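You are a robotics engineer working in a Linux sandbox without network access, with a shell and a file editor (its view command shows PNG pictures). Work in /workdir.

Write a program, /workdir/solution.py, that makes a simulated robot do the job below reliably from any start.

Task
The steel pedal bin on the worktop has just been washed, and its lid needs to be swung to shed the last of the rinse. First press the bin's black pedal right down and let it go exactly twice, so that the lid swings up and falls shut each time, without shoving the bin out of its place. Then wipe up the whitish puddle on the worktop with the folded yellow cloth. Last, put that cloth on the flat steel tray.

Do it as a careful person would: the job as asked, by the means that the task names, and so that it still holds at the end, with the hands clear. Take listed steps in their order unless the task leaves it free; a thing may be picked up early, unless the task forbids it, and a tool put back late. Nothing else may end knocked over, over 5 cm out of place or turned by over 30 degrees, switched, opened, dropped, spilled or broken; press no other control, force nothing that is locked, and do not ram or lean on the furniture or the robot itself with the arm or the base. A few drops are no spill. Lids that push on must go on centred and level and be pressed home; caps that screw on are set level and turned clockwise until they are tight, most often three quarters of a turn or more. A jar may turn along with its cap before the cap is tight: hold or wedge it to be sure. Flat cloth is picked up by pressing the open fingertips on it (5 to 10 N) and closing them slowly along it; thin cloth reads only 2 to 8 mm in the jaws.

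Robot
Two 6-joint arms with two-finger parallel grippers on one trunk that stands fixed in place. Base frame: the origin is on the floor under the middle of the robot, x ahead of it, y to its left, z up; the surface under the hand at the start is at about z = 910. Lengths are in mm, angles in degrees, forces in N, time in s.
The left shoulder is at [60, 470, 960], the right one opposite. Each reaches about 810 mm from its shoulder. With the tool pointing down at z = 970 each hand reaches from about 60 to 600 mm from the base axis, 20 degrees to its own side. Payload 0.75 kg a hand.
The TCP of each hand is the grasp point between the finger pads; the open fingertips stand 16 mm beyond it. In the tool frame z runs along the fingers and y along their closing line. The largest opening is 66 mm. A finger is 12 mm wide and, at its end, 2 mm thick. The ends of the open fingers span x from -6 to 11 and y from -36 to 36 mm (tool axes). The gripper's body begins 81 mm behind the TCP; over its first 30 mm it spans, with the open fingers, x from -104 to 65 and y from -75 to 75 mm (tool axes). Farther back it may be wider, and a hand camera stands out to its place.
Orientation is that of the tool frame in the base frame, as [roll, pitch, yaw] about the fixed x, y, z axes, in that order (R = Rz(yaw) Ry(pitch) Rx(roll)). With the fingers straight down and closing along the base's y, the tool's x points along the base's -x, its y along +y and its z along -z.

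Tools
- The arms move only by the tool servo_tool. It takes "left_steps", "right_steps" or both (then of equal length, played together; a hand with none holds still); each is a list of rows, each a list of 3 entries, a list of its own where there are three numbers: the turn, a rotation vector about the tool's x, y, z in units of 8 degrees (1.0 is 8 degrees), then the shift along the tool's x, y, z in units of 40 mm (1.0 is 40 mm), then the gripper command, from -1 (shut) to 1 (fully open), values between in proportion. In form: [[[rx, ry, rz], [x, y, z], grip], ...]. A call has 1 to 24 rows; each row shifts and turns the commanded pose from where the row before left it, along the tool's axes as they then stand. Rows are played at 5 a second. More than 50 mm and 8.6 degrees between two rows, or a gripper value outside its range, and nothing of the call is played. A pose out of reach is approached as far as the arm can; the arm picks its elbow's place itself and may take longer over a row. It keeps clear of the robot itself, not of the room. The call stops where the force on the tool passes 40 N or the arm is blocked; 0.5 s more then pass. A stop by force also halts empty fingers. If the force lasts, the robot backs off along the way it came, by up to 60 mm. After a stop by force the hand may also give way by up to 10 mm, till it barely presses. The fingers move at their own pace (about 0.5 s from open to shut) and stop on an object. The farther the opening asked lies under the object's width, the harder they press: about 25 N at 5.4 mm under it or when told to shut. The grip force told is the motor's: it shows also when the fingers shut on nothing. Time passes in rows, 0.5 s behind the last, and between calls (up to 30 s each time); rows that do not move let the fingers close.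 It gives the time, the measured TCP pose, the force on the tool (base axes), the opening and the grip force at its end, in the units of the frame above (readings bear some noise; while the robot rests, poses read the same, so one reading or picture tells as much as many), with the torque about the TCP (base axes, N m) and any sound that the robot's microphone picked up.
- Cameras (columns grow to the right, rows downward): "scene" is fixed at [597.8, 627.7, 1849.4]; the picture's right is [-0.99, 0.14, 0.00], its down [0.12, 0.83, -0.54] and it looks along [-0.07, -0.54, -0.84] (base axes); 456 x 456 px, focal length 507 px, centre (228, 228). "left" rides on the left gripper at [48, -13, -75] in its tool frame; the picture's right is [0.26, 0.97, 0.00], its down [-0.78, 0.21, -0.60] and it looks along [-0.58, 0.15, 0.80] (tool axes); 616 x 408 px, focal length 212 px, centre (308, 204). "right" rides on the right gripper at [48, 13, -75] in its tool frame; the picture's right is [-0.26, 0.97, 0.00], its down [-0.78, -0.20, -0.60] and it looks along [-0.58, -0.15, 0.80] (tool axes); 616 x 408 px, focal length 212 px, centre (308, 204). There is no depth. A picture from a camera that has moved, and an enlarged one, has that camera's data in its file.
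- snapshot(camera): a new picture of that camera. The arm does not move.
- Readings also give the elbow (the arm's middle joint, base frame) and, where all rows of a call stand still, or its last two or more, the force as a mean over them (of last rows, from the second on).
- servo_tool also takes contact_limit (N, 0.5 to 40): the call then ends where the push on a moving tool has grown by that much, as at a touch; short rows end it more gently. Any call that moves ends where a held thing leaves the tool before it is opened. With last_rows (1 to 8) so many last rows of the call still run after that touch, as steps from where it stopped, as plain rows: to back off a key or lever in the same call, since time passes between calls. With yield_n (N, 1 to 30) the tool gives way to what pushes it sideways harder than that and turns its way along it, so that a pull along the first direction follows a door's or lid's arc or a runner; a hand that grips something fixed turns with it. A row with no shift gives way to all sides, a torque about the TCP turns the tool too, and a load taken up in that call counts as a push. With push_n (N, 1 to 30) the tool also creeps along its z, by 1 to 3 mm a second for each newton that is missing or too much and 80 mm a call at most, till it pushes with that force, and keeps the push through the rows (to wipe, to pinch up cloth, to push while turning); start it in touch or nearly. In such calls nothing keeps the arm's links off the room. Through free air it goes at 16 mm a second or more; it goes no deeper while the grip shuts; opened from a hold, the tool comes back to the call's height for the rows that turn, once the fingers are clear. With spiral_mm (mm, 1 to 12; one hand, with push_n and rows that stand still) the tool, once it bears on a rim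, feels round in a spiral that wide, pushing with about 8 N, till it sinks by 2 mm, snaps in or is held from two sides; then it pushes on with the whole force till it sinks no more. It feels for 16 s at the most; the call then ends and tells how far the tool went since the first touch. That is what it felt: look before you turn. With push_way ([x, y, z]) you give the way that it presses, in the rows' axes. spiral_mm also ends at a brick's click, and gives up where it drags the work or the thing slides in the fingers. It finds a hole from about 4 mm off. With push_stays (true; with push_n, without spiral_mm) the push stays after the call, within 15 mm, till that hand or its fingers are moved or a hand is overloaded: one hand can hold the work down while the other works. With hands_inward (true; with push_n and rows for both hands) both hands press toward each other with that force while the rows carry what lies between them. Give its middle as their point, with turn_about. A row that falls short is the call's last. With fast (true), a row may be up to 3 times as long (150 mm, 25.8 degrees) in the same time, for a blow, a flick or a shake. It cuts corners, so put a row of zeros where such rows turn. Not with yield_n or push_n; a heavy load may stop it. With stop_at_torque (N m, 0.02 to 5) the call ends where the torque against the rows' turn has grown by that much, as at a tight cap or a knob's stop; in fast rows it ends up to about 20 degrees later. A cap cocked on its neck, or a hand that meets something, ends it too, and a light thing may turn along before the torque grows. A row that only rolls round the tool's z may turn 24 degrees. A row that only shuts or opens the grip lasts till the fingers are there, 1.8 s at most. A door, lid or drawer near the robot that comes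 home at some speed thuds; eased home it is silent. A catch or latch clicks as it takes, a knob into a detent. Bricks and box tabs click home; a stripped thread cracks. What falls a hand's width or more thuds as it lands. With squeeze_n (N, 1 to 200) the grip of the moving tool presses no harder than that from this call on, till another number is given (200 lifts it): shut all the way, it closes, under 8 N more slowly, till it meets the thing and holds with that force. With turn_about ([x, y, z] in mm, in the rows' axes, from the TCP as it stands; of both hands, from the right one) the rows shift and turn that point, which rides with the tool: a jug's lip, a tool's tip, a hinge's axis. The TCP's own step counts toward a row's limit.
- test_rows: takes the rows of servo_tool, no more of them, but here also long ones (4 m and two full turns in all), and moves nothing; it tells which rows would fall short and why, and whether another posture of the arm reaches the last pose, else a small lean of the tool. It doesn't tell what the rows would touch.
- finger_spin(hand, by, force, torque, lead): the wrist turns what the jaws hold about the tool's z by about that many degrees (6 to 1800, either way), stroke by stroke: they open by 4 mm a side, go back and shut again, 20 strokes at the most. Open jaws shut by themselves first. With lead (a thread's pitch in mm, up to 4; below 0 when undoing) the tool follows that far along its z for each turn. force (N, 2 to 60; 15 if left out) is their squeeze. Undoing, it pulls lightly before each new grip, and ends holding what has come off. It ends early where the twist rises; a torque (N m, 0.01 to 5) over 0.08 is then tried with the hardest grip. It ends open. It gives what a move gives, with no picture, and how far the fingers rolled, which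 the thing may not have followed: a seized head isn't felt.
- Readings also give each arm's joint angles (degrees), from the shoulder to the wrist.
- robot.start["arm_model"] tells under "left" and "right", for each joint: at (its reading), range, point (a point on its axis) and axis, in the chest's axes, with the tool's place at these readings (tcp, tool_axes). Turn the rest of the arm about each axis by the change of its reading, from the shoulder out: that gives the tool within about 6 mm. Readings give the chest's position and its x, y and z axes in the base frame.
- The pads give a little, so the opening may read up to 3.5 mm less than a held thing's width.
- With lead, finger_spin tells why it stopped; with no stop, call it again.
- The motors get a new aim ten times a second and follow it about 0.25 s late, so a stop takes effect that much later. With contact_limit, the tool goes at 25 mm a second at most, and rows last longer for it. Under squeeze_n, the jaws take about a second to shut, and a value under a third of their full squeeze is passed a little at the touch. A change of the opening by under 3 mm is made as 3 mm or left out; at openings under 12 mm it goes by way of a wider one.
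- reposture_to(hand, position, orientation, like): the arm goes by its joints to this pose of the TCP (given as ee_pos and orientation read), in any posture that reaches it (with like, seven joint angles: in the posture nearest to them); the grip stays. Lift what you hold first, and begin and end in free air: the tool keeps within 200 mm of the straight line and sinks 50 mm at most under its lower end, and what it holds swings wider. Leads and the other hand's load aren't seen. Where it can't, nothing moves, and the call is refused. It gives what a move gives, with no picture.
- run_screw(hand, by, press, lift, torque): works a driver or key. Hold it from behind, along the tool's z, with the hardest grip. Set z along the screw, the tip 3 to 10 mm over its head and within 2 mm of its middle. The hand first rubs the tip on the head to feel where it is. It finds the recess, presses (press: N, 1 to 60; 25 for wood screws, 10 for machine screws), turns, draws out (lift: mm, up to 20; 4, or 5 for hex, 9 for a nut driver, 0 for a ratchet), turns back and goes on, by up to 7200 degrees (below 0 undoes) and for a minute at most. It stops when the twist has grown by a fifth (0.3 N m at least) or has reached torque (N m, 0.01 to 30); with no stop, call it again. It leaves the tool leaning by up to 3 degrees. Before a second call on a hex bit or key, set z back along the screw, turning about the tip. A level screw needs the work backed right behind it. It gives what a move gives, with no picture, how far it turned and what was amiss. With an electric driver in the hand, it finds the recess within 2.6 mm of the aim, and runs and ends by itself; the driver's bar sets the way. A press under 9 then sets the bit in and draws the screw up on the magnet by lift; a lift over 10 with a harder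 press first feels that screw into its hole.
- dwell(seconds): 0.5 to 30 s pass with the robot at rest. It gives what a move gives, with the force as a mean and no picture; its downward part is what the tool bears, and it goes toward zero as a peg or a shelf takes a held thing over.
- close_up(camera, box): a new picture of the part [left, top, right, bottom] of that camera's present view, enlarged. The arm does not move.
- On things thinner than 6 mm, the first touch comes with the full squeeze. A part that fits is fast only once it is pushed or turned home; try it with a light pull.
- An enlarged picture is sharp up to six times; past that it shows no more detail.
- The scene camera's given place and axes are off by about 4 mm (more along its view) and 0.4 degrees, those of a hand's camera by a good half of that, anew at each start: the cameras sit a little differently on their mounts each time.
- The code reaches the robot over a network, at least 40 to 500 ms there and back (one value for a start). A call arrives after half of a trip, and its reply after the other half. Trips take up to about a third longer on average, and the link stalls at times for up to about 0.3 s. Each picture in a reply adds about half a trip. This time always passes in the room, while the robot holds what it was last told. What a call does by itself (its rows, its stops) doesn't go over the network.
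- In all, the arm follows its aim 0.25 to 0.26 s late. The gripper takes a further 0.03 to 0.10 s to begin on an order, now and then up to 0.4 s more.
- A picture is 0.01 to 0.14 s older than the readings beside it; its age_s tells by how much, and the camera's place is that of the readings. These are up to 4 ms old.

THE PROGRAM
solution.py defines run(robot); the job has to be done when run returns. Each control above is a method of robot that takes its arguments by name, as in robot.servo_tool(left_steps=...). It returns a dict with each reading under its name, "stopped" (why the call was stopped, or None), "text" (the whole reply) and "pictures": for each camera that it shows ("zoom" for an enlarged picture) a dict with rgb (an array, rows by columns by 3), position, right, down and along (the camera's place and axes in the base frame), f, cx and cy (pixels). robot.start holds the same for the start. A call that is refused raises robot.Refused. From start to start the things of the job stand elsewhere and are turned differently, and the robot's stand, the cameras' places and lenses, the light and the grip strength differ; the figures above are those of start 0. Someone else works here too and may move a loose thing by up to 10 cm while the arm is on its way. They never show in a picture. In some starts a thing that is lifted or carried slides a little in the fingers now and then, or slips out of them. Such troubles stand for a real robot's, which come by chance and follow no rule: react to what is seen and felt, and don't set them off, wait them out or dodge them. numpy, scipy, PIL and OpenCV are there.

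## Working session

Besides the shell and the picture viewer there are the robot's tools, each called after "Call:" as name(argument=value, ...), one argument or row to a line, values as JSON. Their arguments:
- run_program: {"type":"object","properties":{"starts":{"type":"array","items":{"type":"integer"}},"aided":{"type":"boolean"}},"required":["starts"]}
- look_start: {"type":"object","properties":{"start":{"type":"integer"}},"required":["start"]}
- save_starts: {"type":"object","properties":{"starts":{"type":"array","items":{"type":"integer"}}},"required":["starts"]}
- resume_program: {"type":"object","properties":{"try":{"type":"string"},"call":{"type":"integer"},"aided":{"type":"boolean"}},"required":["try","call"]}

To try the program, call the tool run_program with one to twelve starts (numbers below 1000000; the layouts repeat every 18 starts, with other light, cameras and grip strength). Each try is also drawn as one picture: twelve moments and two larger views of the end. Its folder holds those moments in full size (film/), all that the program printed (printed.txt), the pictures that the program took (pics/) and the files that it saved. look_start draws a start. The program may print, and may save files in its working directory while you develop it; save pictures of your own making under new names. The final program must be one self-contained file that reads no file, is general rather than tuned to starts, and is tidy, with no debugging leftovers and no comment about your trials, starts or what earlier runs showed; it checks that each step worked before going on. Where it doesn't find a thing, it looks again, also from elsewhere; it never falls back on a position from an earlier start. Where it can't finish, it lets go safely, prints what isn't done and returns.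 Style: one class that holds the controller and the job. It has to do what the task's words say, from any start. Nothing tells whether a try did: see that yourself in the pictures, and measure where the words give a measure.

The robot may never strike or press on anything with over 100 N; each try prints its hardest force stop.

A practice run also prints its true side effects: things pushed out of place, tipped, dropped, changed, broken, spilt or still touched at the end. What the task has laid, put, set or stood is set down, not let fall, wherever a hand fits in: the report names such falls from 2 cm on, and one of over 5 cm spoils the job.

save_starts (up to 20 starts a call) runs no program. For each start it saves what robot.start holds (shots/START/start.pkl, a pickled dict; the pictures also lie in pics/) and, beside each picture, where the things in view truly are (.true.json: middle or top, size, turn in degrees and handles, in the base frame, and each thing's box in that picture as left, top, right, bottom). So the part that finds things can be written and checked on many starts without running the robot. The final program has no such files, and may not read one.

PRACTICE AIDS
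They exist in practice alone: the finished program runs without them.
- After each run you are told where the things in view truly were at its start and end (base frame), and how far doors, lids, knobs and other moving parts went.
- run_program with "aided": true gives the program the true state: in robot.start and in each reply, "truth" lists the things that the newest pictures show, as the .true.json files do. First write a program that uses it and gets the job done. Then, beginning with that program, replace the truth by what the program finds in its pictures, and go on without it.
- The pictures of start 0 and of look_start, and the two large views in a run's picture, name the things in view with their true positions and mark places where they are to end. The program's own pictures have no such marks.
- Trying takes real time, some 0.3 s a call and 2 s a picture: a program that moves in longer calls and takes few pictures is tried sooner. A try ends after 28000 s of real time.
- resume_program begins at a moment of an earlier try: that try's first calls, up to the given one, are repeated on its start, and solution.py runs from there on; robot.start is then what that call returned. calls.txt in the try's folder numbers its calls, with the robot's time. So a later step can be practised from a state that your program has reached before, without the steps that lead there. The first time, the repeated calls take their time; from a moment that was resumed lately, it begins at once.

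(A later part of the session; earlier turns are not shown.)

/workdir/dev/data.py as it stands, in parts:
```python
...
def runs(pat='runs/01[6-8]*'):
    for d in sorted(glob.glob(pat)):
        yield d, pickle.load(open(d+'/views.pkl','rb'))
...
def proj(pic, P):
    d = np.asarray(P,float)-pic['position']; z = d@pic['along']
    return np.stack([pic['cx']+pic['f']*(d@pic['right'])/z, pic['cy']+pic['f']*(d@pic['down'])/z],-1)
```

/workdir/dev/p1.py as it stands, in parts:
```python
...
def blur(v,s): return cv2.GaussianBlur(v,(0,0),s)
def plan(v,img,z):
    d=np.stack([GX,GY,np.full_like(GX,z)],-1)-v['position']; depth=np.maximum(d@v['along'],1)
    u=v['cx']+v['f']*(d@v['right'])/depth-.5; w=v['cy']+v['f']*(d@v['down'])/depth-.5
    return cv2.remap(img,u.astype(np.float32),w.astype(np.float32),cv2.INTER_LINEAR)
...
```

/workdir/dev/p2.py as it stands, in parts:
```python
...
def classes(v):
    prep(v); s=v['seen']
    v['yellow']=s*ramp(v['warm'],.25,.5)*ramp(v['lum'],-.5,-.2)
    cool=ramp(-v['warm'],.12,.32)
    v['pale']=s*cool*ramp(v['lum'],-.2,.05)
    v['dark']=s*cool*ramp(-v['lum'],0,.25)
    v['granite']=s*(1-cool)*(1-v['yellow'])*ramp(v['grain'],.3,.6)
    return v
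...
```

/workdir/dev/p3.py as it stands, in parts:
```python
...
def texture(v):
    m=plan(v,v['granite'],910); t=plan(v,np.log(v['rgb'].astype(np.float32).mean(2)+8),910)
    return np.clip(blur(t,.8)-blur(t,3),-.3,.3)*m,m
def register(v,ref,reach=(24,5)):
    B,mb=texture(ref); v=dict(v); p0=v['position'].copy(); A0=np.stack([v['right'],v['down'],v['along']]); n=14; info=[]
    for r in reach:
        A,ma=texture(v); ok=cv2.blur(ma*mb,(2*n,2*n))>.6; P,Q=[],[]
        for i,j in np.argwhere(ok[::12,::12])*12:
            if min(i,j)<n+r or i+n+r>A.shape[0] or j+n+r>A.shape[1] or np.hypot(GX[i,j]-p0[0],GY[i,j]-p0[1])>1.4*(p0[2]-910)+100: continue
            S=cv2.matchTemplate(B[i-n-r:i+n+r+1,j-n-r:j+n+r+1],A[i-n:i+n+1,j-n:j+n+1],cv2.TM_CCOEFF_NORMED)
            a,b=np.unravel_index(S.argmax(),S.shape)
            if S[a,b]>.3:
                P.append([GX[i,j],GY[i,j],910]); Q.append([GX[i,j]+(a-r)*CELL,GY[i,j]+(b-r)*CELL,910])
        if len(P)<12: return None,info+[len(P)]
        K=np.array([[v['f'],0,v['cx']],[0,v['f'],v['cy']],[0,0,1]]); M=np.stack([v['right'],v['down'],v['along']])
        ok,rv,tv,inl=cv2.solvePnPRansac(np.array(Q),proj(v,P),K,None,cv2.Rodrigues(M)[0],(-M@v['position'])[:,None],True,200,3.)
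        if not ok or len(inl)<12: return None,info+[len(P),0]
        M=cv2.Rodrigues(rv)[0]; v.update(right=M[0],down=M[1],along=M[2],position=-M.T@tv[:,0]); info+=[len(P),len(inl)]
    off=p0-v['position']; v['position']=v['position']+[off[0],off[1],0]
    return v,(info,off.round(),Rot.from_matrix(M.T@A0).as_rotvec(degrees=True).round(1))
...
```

View /workdir/t.png

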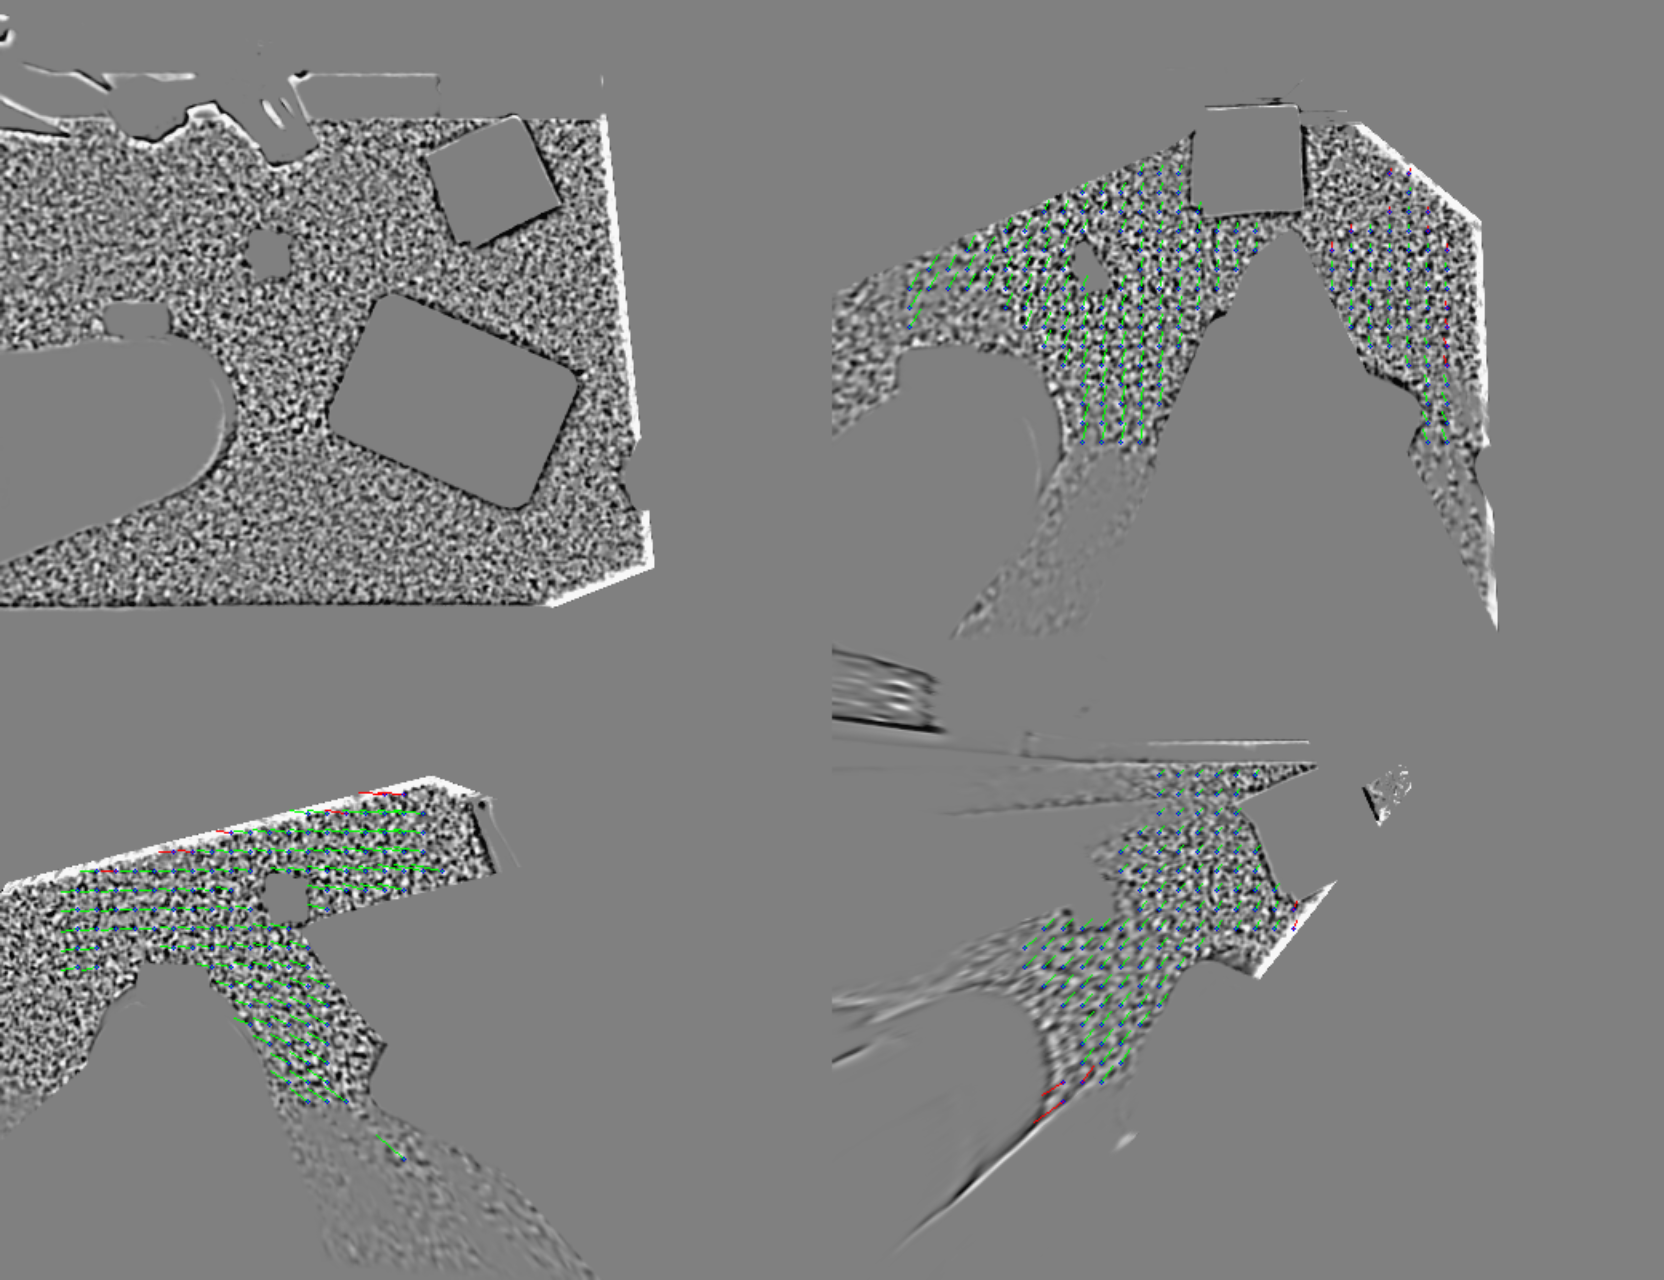

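```bash
cd /workdir && python - <<'EOF'
import re
s=open('dev/p3.py').read()
s=s.replace("""t=plan(v,np.log(v['rgb'].astype(np.float32).mean(2)+8),910)
    return np.clip(blur(t,.8)-blur(t,3),-.3,.3)*m,m""","""t=plan(v,v['lum'],910)
    return np.clip(blur(t,.6)-blur(t,3),-.3,.3)*m,m""")
s=s.replace("""        ok,rv,tv,inl=cv2.solvePnPRansac(np.array(Q),proj(v,P),K,None,cv2.Rodrigues(M)[0],(-M@v['position'])[:,None],True,200,3.)
        if not ok or len(inl)<12: return None,info+[len(P),0]
""","""        P,Q=np.array(P),np.array(Q); inl=np.flatnonzero(cv2.findHomography(P[:,:2],Q[:,:2],cv2.RANSAC,4.)[1])
        if len(inl)<12: return None,info+[len(P),0]
        ok,rv,tv=cv2.solvePnP(Q[inl],proj(v,P[inl]),K,None,cv2.Rodrigues(M)[0],(-M@v['position'])[:,None],True)
""").replace("1.4*(p0[2]-910)+100","1.5*(p0[2]-910)+150")
open('dev/p3.py','w').write(s)
EOF
time python dev/p3.py; cat start0/pics/000_scene.json
```

```text
runs/016_start26
  pedal   right ([46, 45, 80, 80], ([ 3.,  5., -3.]), ([ 4.3, -0. , -5.3])) P    9   -3   0 s1.23 |
  pedal   left  ([121, 116, 124, 124], ([-0.,  3., -3.]), ([ 1.3, -0.2,  0.1])) C    5   -0   1 s0.97 |
  pedal2  right ([34, 16, 51, 51], ([ 2., 10.,  7.]), ([ 6.7,  0.3, -3. ])) P    7    4   0 s1.39 |
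  tray    left  ([110, 107, 106, 106], ([-1.,  2., -3.]), ([ 1.1, -0.3,  0.2])) T    6    4   2 s1.02 |
  puddle  left  ([115, 111, 117, 117], ([-3.,  3., -3.]), ([ 0.7, -0.9,  0.3]))
  hover   left  ([41, 40, 41, 41], ([-6.,  2., -3.]), ([ 1.5,  0.2, -0.5])) C   -3    0  -0 s0.98 |
  wiped   left  ([135, 132, 142, 142], ([-2.,  3., -5.]), ([ 0.7, -0.8,  0.4])) C    3   -5   0 s0.93 |
  hover   left  ([38, 38, 40, 40], ([-9.,  3., -3.]), ([ 0.9, -0.8, -0.6])) C   -2    0   1 s0.97 |
  overhangleft  ([176, 176, 189, 189], ([-2.,  2., -5.]), ([ 0.7, -0.9,  0.2])) C    2   -1  -4 s0.75 |
  grasp   left  [0]
  over    left  [0]
runs/017_start24
  pedal   right ([111, 110, 123, 123], ([-13.,   3.,   4.]), ([-2.6, -0. , -0.3])) P   -8    0  -0 s1.30 |
  pedal   left  ([115, 113, 113, 112], ([-14.,   1.,  -1.]), ([-0.3,  1.2, -0.5]))
  pedal2  right ([59, 59, 60, 60], ([-12.,  -4.,  -1.]), ([-3. , -0.3,  0.1])) P   -6   -4   0 s1.45 |
  tray    left  ([122, 120, 118, 118], ([-13.,   1.,  -0.]), ([ 0.1,  0.9, -0.7])) T   -3    6  -0 s1.03 |
  puddle  left  ([91, 86, 89, 88], ([-11.,   2.,   1.]), ([ 0.5,  0.7, -0.6]))
  hover   left  ([36, 36, 36, 36], ([-7.,  2.,  4.]), ([-0.2,  0.4, -0.2])) C    0    5  -0 s0.90 |
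  wiped   left  ([117, 115, 113, 113], ([-12.,   2.,  -0.]), ([ 0.5,  0.9, -0.7]))
  hover   left  ([44, 44, 45, 45], ([-7.,  1.,  2.]), ([ 0.3,  0.8, -0.4])) C    2    2  -2 s0.93 |
  overhangleft  ([125, 122, 123, 123], ([-12.,   2.,   1.]), ([ 0.3,  1. , -0.6])) C   -3    8  -0 s0.58 |
  grasp   left  [0]
  over    left  [0]
runs/018_start19
  pedal   right ([137, 137, 167, 167], ([ -1., -10.,  -4.]), ([ 1.6,  0.4, -2.2])) P    5   -1   0 s1.17 |
  pedal   left  ([70, 70, 68, 68], ([-10., -24.,  -1.]), ([-3.1,  0. , -0.6])) C   -1   -4  -2 s1.07 |
  pedal2  right ([53, 53, 47, 47], ([-3., -9., -1.]), ([ 2.5,  0.3, -1.7])) P    3    3  -0 s1.46 |
  tray    left  ([37, 37, 34, 34], ([-18., -21., -10.]), ([-2.3,  1.5, -1.1])) T   -4    3   0 s1.06 |
  puddle  left  ([141, 141, 145, 145], ([ -9., -19.,  -3.]), ([-2.4,  1.8, -0.8]))
  hover   left  ([50, 48, 59, 59], ([-16., -24.,   2.]), ([-2.2, -1.2,  0.4])) C   -6   -2  -3 s0.93 |
  wiped   left  ([146, 145, 151, 151], ([ -8., -19.,  -3.]), ([-2.3,  1.6, -0.9])) C    1   -3   0 s0.86 |
  hover   left  ([76, 76, 83, 83], ([ -9., -19.,   1.]), ([-2.2,  1.8,  0.2])) C   -1   -0  -1 s0.95 |
  overhangleft  ([174, 173, 176, 176], ([ -7., -20.,  -3.]), ([-2.2,  2.4, -0.7])) C    0   -1  -0 s1.09 |
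  hover   left  ([48, 48, 49, 49], ([ -8., -18.,   1.]), ([-1.9,  2.3, -0.1])) C    1    0  -1 s0.93 |
  overhangleft  ([141, 141, 145, 145], ([ -6., -20.,  -4.]), ([-2.3,  2.2, -0.6])) C    2   -1   0 s1.09 |
runs/018_start25
  pedal   right ([79, 79, 103, 103], ([-14.,   8.,   1.]), ([ 1.8,  2. , -0.4])) P   -7    2   5 s1.14 |
  pedal   left  ([115, 112, 118, 117], ([-7.,  5., -4.]), ([-2.6,  1.1, -0.9])) C    0   -0  -3 s0.81 |
  pedal2  right ([30, 28, 32, 32], ([-19.,  10.,   2.]), ([ 1.2,  2.7, -1.5])) P   -8    6   1 s1.47 |
  tray    left  ([121, 114, 127, 126], ([-5.,  1., -1.]), ([-2. ,  1. , -1.3])) T    6   -0   3 s1.06 |
  puddle  left  ([100, 97, 98, 97], ([-7., -1., -3.]), ([-1.6,  2.1, -1.3]))
  hover   left  ([52, 43, 50, 50], ([-7.,  2., -1.]), ([-2.3,  0.9,  0. ])) C    1   -3   1 s0.95 |
  wiped   left  ([118, 114, 118, 117], ([-7., -1., -3.]), ([-1.7,  2.2, -1.5])) C    2   -7  -0 s0.91 |
  hover   left  ([35, 35, 35, 35], ([-8.,  1., -1.]), ([-1.7,  2.3, -0. ])) C    2   -3  -1 s0.94 |
  overhangleft  ([110, 108, 113, 111], ([-8., -1., -4.]), ([-1.5,  2.8, -1.2])) C   -1   -6   0 s1.05 |
runs/018_start41
  pedal   right ([90, 86, 94, 94], ([-3., 24., -4.]), ([0.8, 1. , 2.6])) P    5   11   1 s1.33 |
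  pedal   left  ([109, 108, 106, 106], ([-9., 14.,  6.]), ([-0.4,  0.7,  2.3])) C   -2    1  -0 s0.93 |
  pedal2  right ([58, 58, 64, 64], ([-7., 29.,  1.]), ([0. , 1.6, 0.9])) P   -1   16   0 s1.47 |
  tray    left  ([70, 69, 73, 72], ([-12.,  16.,   2.]), ([-1. ,  1.2,  2. ])) T   -2    7   0 s1.10 |
  puddle  left  ([131, 131, 124, 124], ([-9., 19.,  5.]), ([-0. ,  1.1,  2.2]))
  hover   left  ([55, 55, 49, 49], ([-5., 14.,  7.]), ([-0.7,  1.5,  1.8])) C    2    4  -0 s0.88 |
  wiped   left  ([145, 141, 141, 141], ([-8., 19.,  5.]), ([0.2, 0.9, 2.3])) C   -3    5  -2 s0.60 |
  hover   left  ([70, 69, 70, 70], ([-6., 15.,  7.]), ([0.1, 1. , 2.4])) C    1    2   3 s0.90 |
  overhangleft  ([172, 171, 160, 159], ([-7., 17.,  5.]), ([0.4, 0.7, 2.2])) C   -0    3  -1 s1.02 |
runs/018_start42
  pedal   right ([136, 136, 148, 148], ([-0.,  8., -2.]), ([-2.7,  0.3,  0. ])) P   -7    3  -2 s1.29 |
  pedal   left  ([73, 72, 73, 72], ([ 5., -6.,  1.]), ([-0.6,  0.8, -0.6]))
  pedal2  right ([53, 52, 56, 56], ([-1., -1., -6.]), ([-3.1, -0.3,  0.5])) P   -5   -3  -0 s1.41 |
  tray    left  ([126, 124, 131, 130], ([ 3., -4.,  1.]), ([-0. ,  0.8, -0.6])) T   -1    5  -0 s1.04 |
  puddle  left  ([140, 138, 147, 146], ([ 3., -1., -0.]), ([ 0.5,  0.8, -0.6]))
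  hover   left  ([33, 33, 36, 36], ([ 6., -1.,  3.]), ([-0.1,  0.3, -0.1])) C   -4    5   1 s0.88 |
  wiped   left  ([149, 149, 153, 152], ([ 3., -1.,  0.]), ([ 0.5,  0.7, -0.7]))
  hover   left  ([43, 40, 45, 44], ([ 5., -4.,  3.]), ([ 0.1,  0.9, -0.4])) C   -1   -0   0 s0.93 |
  overhangleft  ([183, 180, 190, 190], ([ 4., -3.,  1.]), ([ 0.3,  0.9, -0.8])) C   -2   -0   1 s1.05 |
runs/018_start47
  pedal   right ([78, 78, 87, 87], ([-2.,  9., -0.]), ([ 1.4,  3.7, -0.6])) P   -5    6  -0 s1.11 |
  pedal   left  ([170, 165, 176, 176], ([-1., -1., -1.]), ([ 1.4, -1.7, -1.8]))
  pedal2  right ([48, 48, 54, 54], ([-7., 15.,  1.]), ([ 0.5,  3.5, -3.6])) P   -9   14   1 s1.48 |
  tray    left  ([92, 91, 91, 91], ([ 1., -1., -3.]), ([ 2. , -1.6, -1.4])) T   -1   -3   0 s1.03 |
  puddle  left  ([125, 119, 129, 129], ([ 0.,  3., -1.]), ([ 0.2, -2.5, -1.5])) C   -2   -0  -2 s0.58 |
  hover   left  ([88, 88, 90, 90], ([-1.,  7., -6.]), ([ 1.5, -2.1, -2.2])) C    0    5  -2 s0.90 |
  wiped   left  ([124, 121, 140, 140], ([ 0.,  2., -1.]), ([ 0.1, -2.2, -1.7])) C   -1    1  -4 s0.80 |
  hover   left  ([77, 76, 77, 77], ([-1.,  8., -3.]), ([ 0.1, -2.3, -2.3])) C   -1    5   2 s0.88 |
  overhangleft  ([153, 148, 157, 157], ([-1.,  3., -1.]), ([-0.5, -2.1, -1.8])) C   -2    1  -2 s1.02 |
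runs/018_start49
  pedal   right ([144, 144, 170, 170], ([ -9., -14.,  -4.]), ([-1. , -0.3, -0.4])) P -118  117   3 s0.88 |
  pedal   left  ([111, 108, 120, 119], ([-19., -40., -10.]), ([-0.4,  2.3, -1.9])) C  -11   -5  -5 s0.68 |
  pedal2  right ([39, 39, 34, 34], ([-11., -21.,  -6.]), ([-1. , -0.5,  0.3])) P   -2   -1  -1 s1.40 |
  tray    left  ([37, 37, 53, 53], ([-22., -40., -12.]), ([ 0.2,  2.5, -1.9])) T   -5   -2  -1 s1.03 |
  puddle  left  ([75, 75, 85, 82], ([-17., -30.,  -9.]), ([ 1.1,  1.7, -1.7]))
  hover   left  ([35, 35, 37, 37], ([-14., -31.,  -1.]), ([ 0.1,  1.7, -2. ])) C   -5   -1  -2 s0.93 |
  wiped   left  ([84, 83, 92, 92], ([-16., -32., -11.]), ([ 0.9,  1.9, -1.9])) C   -7   -2  -0 s1.07 |
  hover   left  ([49, 49, 46, 46], ([-16., -30.,  -3.]), ([ 0.7,  2. , -1.6])) C   -6   -1   2 s0.97 |
  overhangleft  ([149, 148, 160, 160], ([-16., -33., -11.]), ([ 1.1,  2. , -2. ])) C   -7   -7   0 s1.07 |
{"position": [597.8, 627.7, 1849.4], "right": [-0.9904, 0.1382, 0.0], "down": [0.1161, 0.8319, -0.5426], "along": [-0.075, -0.5374, -0.84], "f": 506.7, "cx": 228.0, "cy": 228.0, "age_s": 0.053}
real	0m12.985s
user	0m13.414s
sys	0m0.468s
```

```bash
cd /workdir && cat > dev/e6.py <<'EOF'
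from p3 import *
def crop(v,c,r=90,s=.9):
    k=np.arange(-r,r,s); X,Y=np.meshgrid(c[0]+k,c[1]+k,indexing='ij'); uv=proj(v,np.stack([X,Y,X*0+910],-1)).astype(np.float32)-.5
    return cv2.remap(v['rgb'],uv[...,0],uv[...,1],cv2.INTER_CUBIC)
rows=[]
for d,L in runs():
    get=lambda t,c,k=0:classes([v for tag,V,T in L for v in V if tag==t and v['camera']==c][k])
    ref=get('puddle','scene'); c=np.array(L[0][2]['pedal']['centre'])+[-100,178,0]; row=[]
    for t,cam,k in (('puddle','scene',0),('puddle','left',0),('wiped','scene',0),('wiped','left',0),('overhang','scene',-1),('overhang','left',-1),('end','scene',0)):
        try: v=get(t,cam,k)
        except IndexError: row.append(row[0]*0); continue
        if cam!='scene': v=register(v,ref)[0] or v
        row.append(crop(v,c))
    cv2.putText(row[0],d[-7:],(2,14),0,.5,(0,255,255)); rows.append(np.hstack(row))
cv2.imwrite('t.png',np.vstack(rows)[...,::-1])
EOF
python dev/e6.py
```

```text
(no output)
```

View /workdir/t.png

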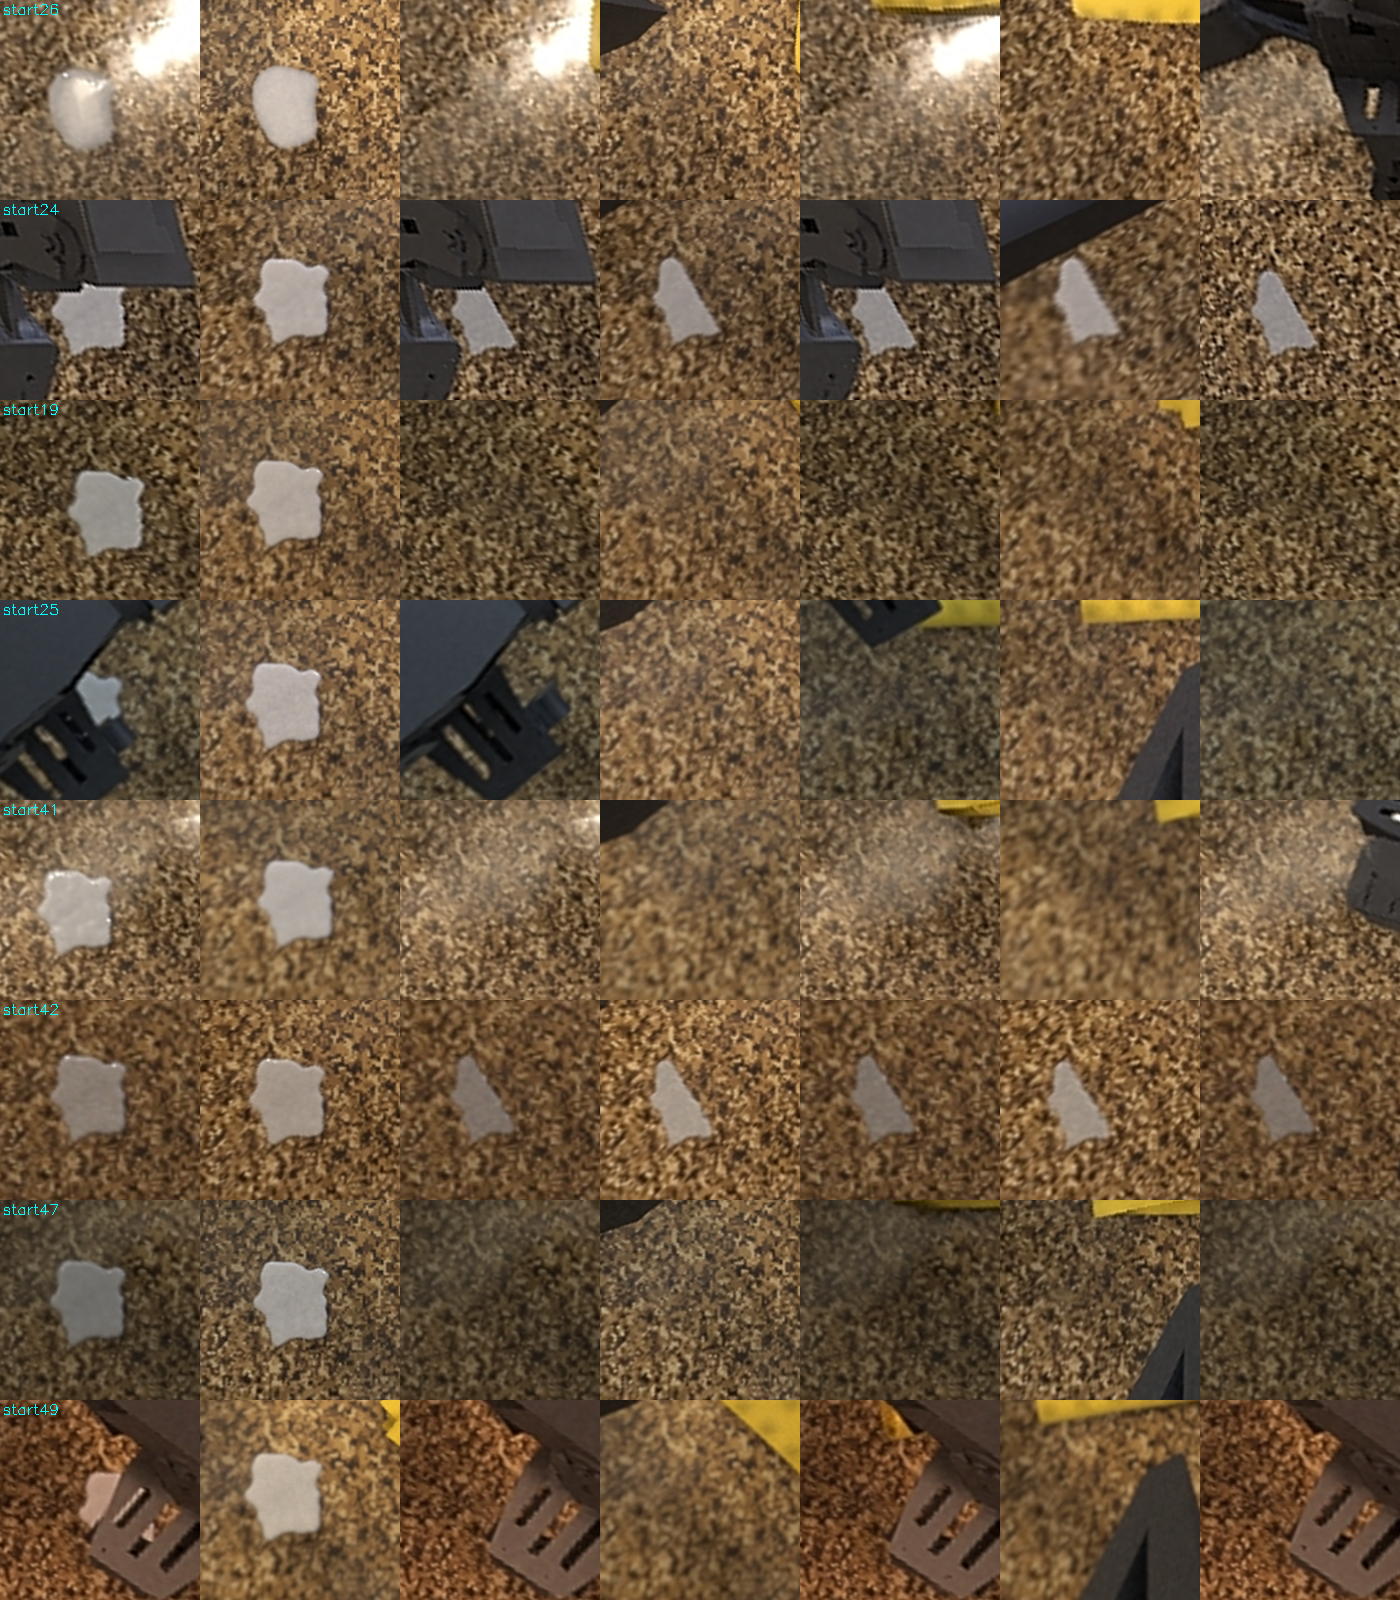

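```bash
cd /workdir && cat > dev/e7.py <<'EOF'
from p3 import *
rows=[]
for d,L in runs():
    get=lambda t,c,k=0:classes([v for tag,V,T in L for v in V if tag==t and v['camera']==c][k])
    ref=get('puddle','scene'); c=np.array(L[0][2]['pedal']['centre']); row=[]
    i,j=int((c[0]-100)/CELL),int((c[1]+550)/CELL); w=np.s_[i-50:i+50,j-70:j+70]
    for t,cam in (('pedal','scene'),('pedal','right'),('pedal2','right')):
        v=get(t,cam)
        if cam!='scene': v=register(v,ref)[0] or v
        row+=[plan(v,v['rgb'],951)[w],(np.stack([plan(v,v[k],951)[w] for k in('dark','granite','pale')],-1)*255).astype(np.uint8)]
    rows.append(np.hstack(row))
    o=d[-7:]+f' true {c[0]-310}:'
    for tag,V,T in L:
        for v in V:
            if (tag,v['camera']) not in (('pedal','scene'),('pedal','left'),('puddle','scene'),('puddle','left'),('wiped','left'),('overhang','left'),('overhang','scene')): continue
            classes(v)
            if v['camera']!='scene':
                v2,info=register(v,ref); v=v2; v['position']=v['position']-[info[1][0],info[1][1],0]
            m=cv2.erode(plan(v,v['seen']*(1-v['yellow']),910),np.ones((5,5)))>.9; m&=abs(GY-130)<330
            g=np.minimum(abs(cv2.Sobel(plan(v,v['lum'],910),-1,1,0,ksize=1)),.1)
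            p=(g*m).sum(1)/(m.sum(1)+3); n=m.sum(1)
            k=np.r_[np.ones(8),0,-np.ones(8)]/8; s=np.convolve(p,k,'same')*(cv2.erode(n.astype(np.float32)[:,None],np.ones((17,1)))[:,0]>15); s[GX[:,0]>450]=0
            o+=f' {tag[:3]}{v["camera"][0]}{v["position"][0]:.0f}>{GX[s.argmax(),0]:.0f}({s.max()*1000:.0f})'
    print(o)
cv2.imwrite('t.png',cv2.resize(np.vstack(rows),None,fx=1.6,fy=1.6)[...,::-1])
EOF
python dev/e7.py
```

```text
start26 true 240.0: peds863>240(40) pedl296>278(6) pudl322>245(58) puds863>240(25) wipl298>242(57) ovel190>240(45) oves863>238(31)
start24 true 290.0: peds-68>288(34) pedl308>298(49) pudl326>298(56) puds-68>288(30) wipl308>298(54) ovel242>295(45) oves-68>295(26)
start19 true 240.0: peds59>100(29) pedl305>288(2) pudl330>245(55) puds59>240(29) wipl303>245(54) ovel221>245(40) oves59>100(29) ovel212>245(59) oves59>100(29)
start25 true 240.0: peds195>248(38) pedl305>442(5) pudl330>248(52) puds195>248(36) wipl310>248(50) ovel222>248(46) oves195>248(20)
start41 true 240.0: peds883>245(42) pedl306>280(6) pudl319>248(57) puds883>245(51) wipl299>248(60) ovel220>248(60) oves883>245(52)
start42 true 290.0: peds530>282(34) pedl290>282(50) pudl309>282(56) puds530>282(25) wipl290>282(55) ovel251>280(41) oves530>285(25)
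start47 true 240.0: peds717>238(42) pedl297>405(4) pudl320>240(57) puds717>240(40) wipl297>240(54) ovel214>240(41) oves717>240(52)
start49 true 240.0: peds3>248(35) pedl317>418(9) pudl346>245(51) puds3>245(30) wipl324>242(46) ovel230>245(39) oves3>248(21)
```

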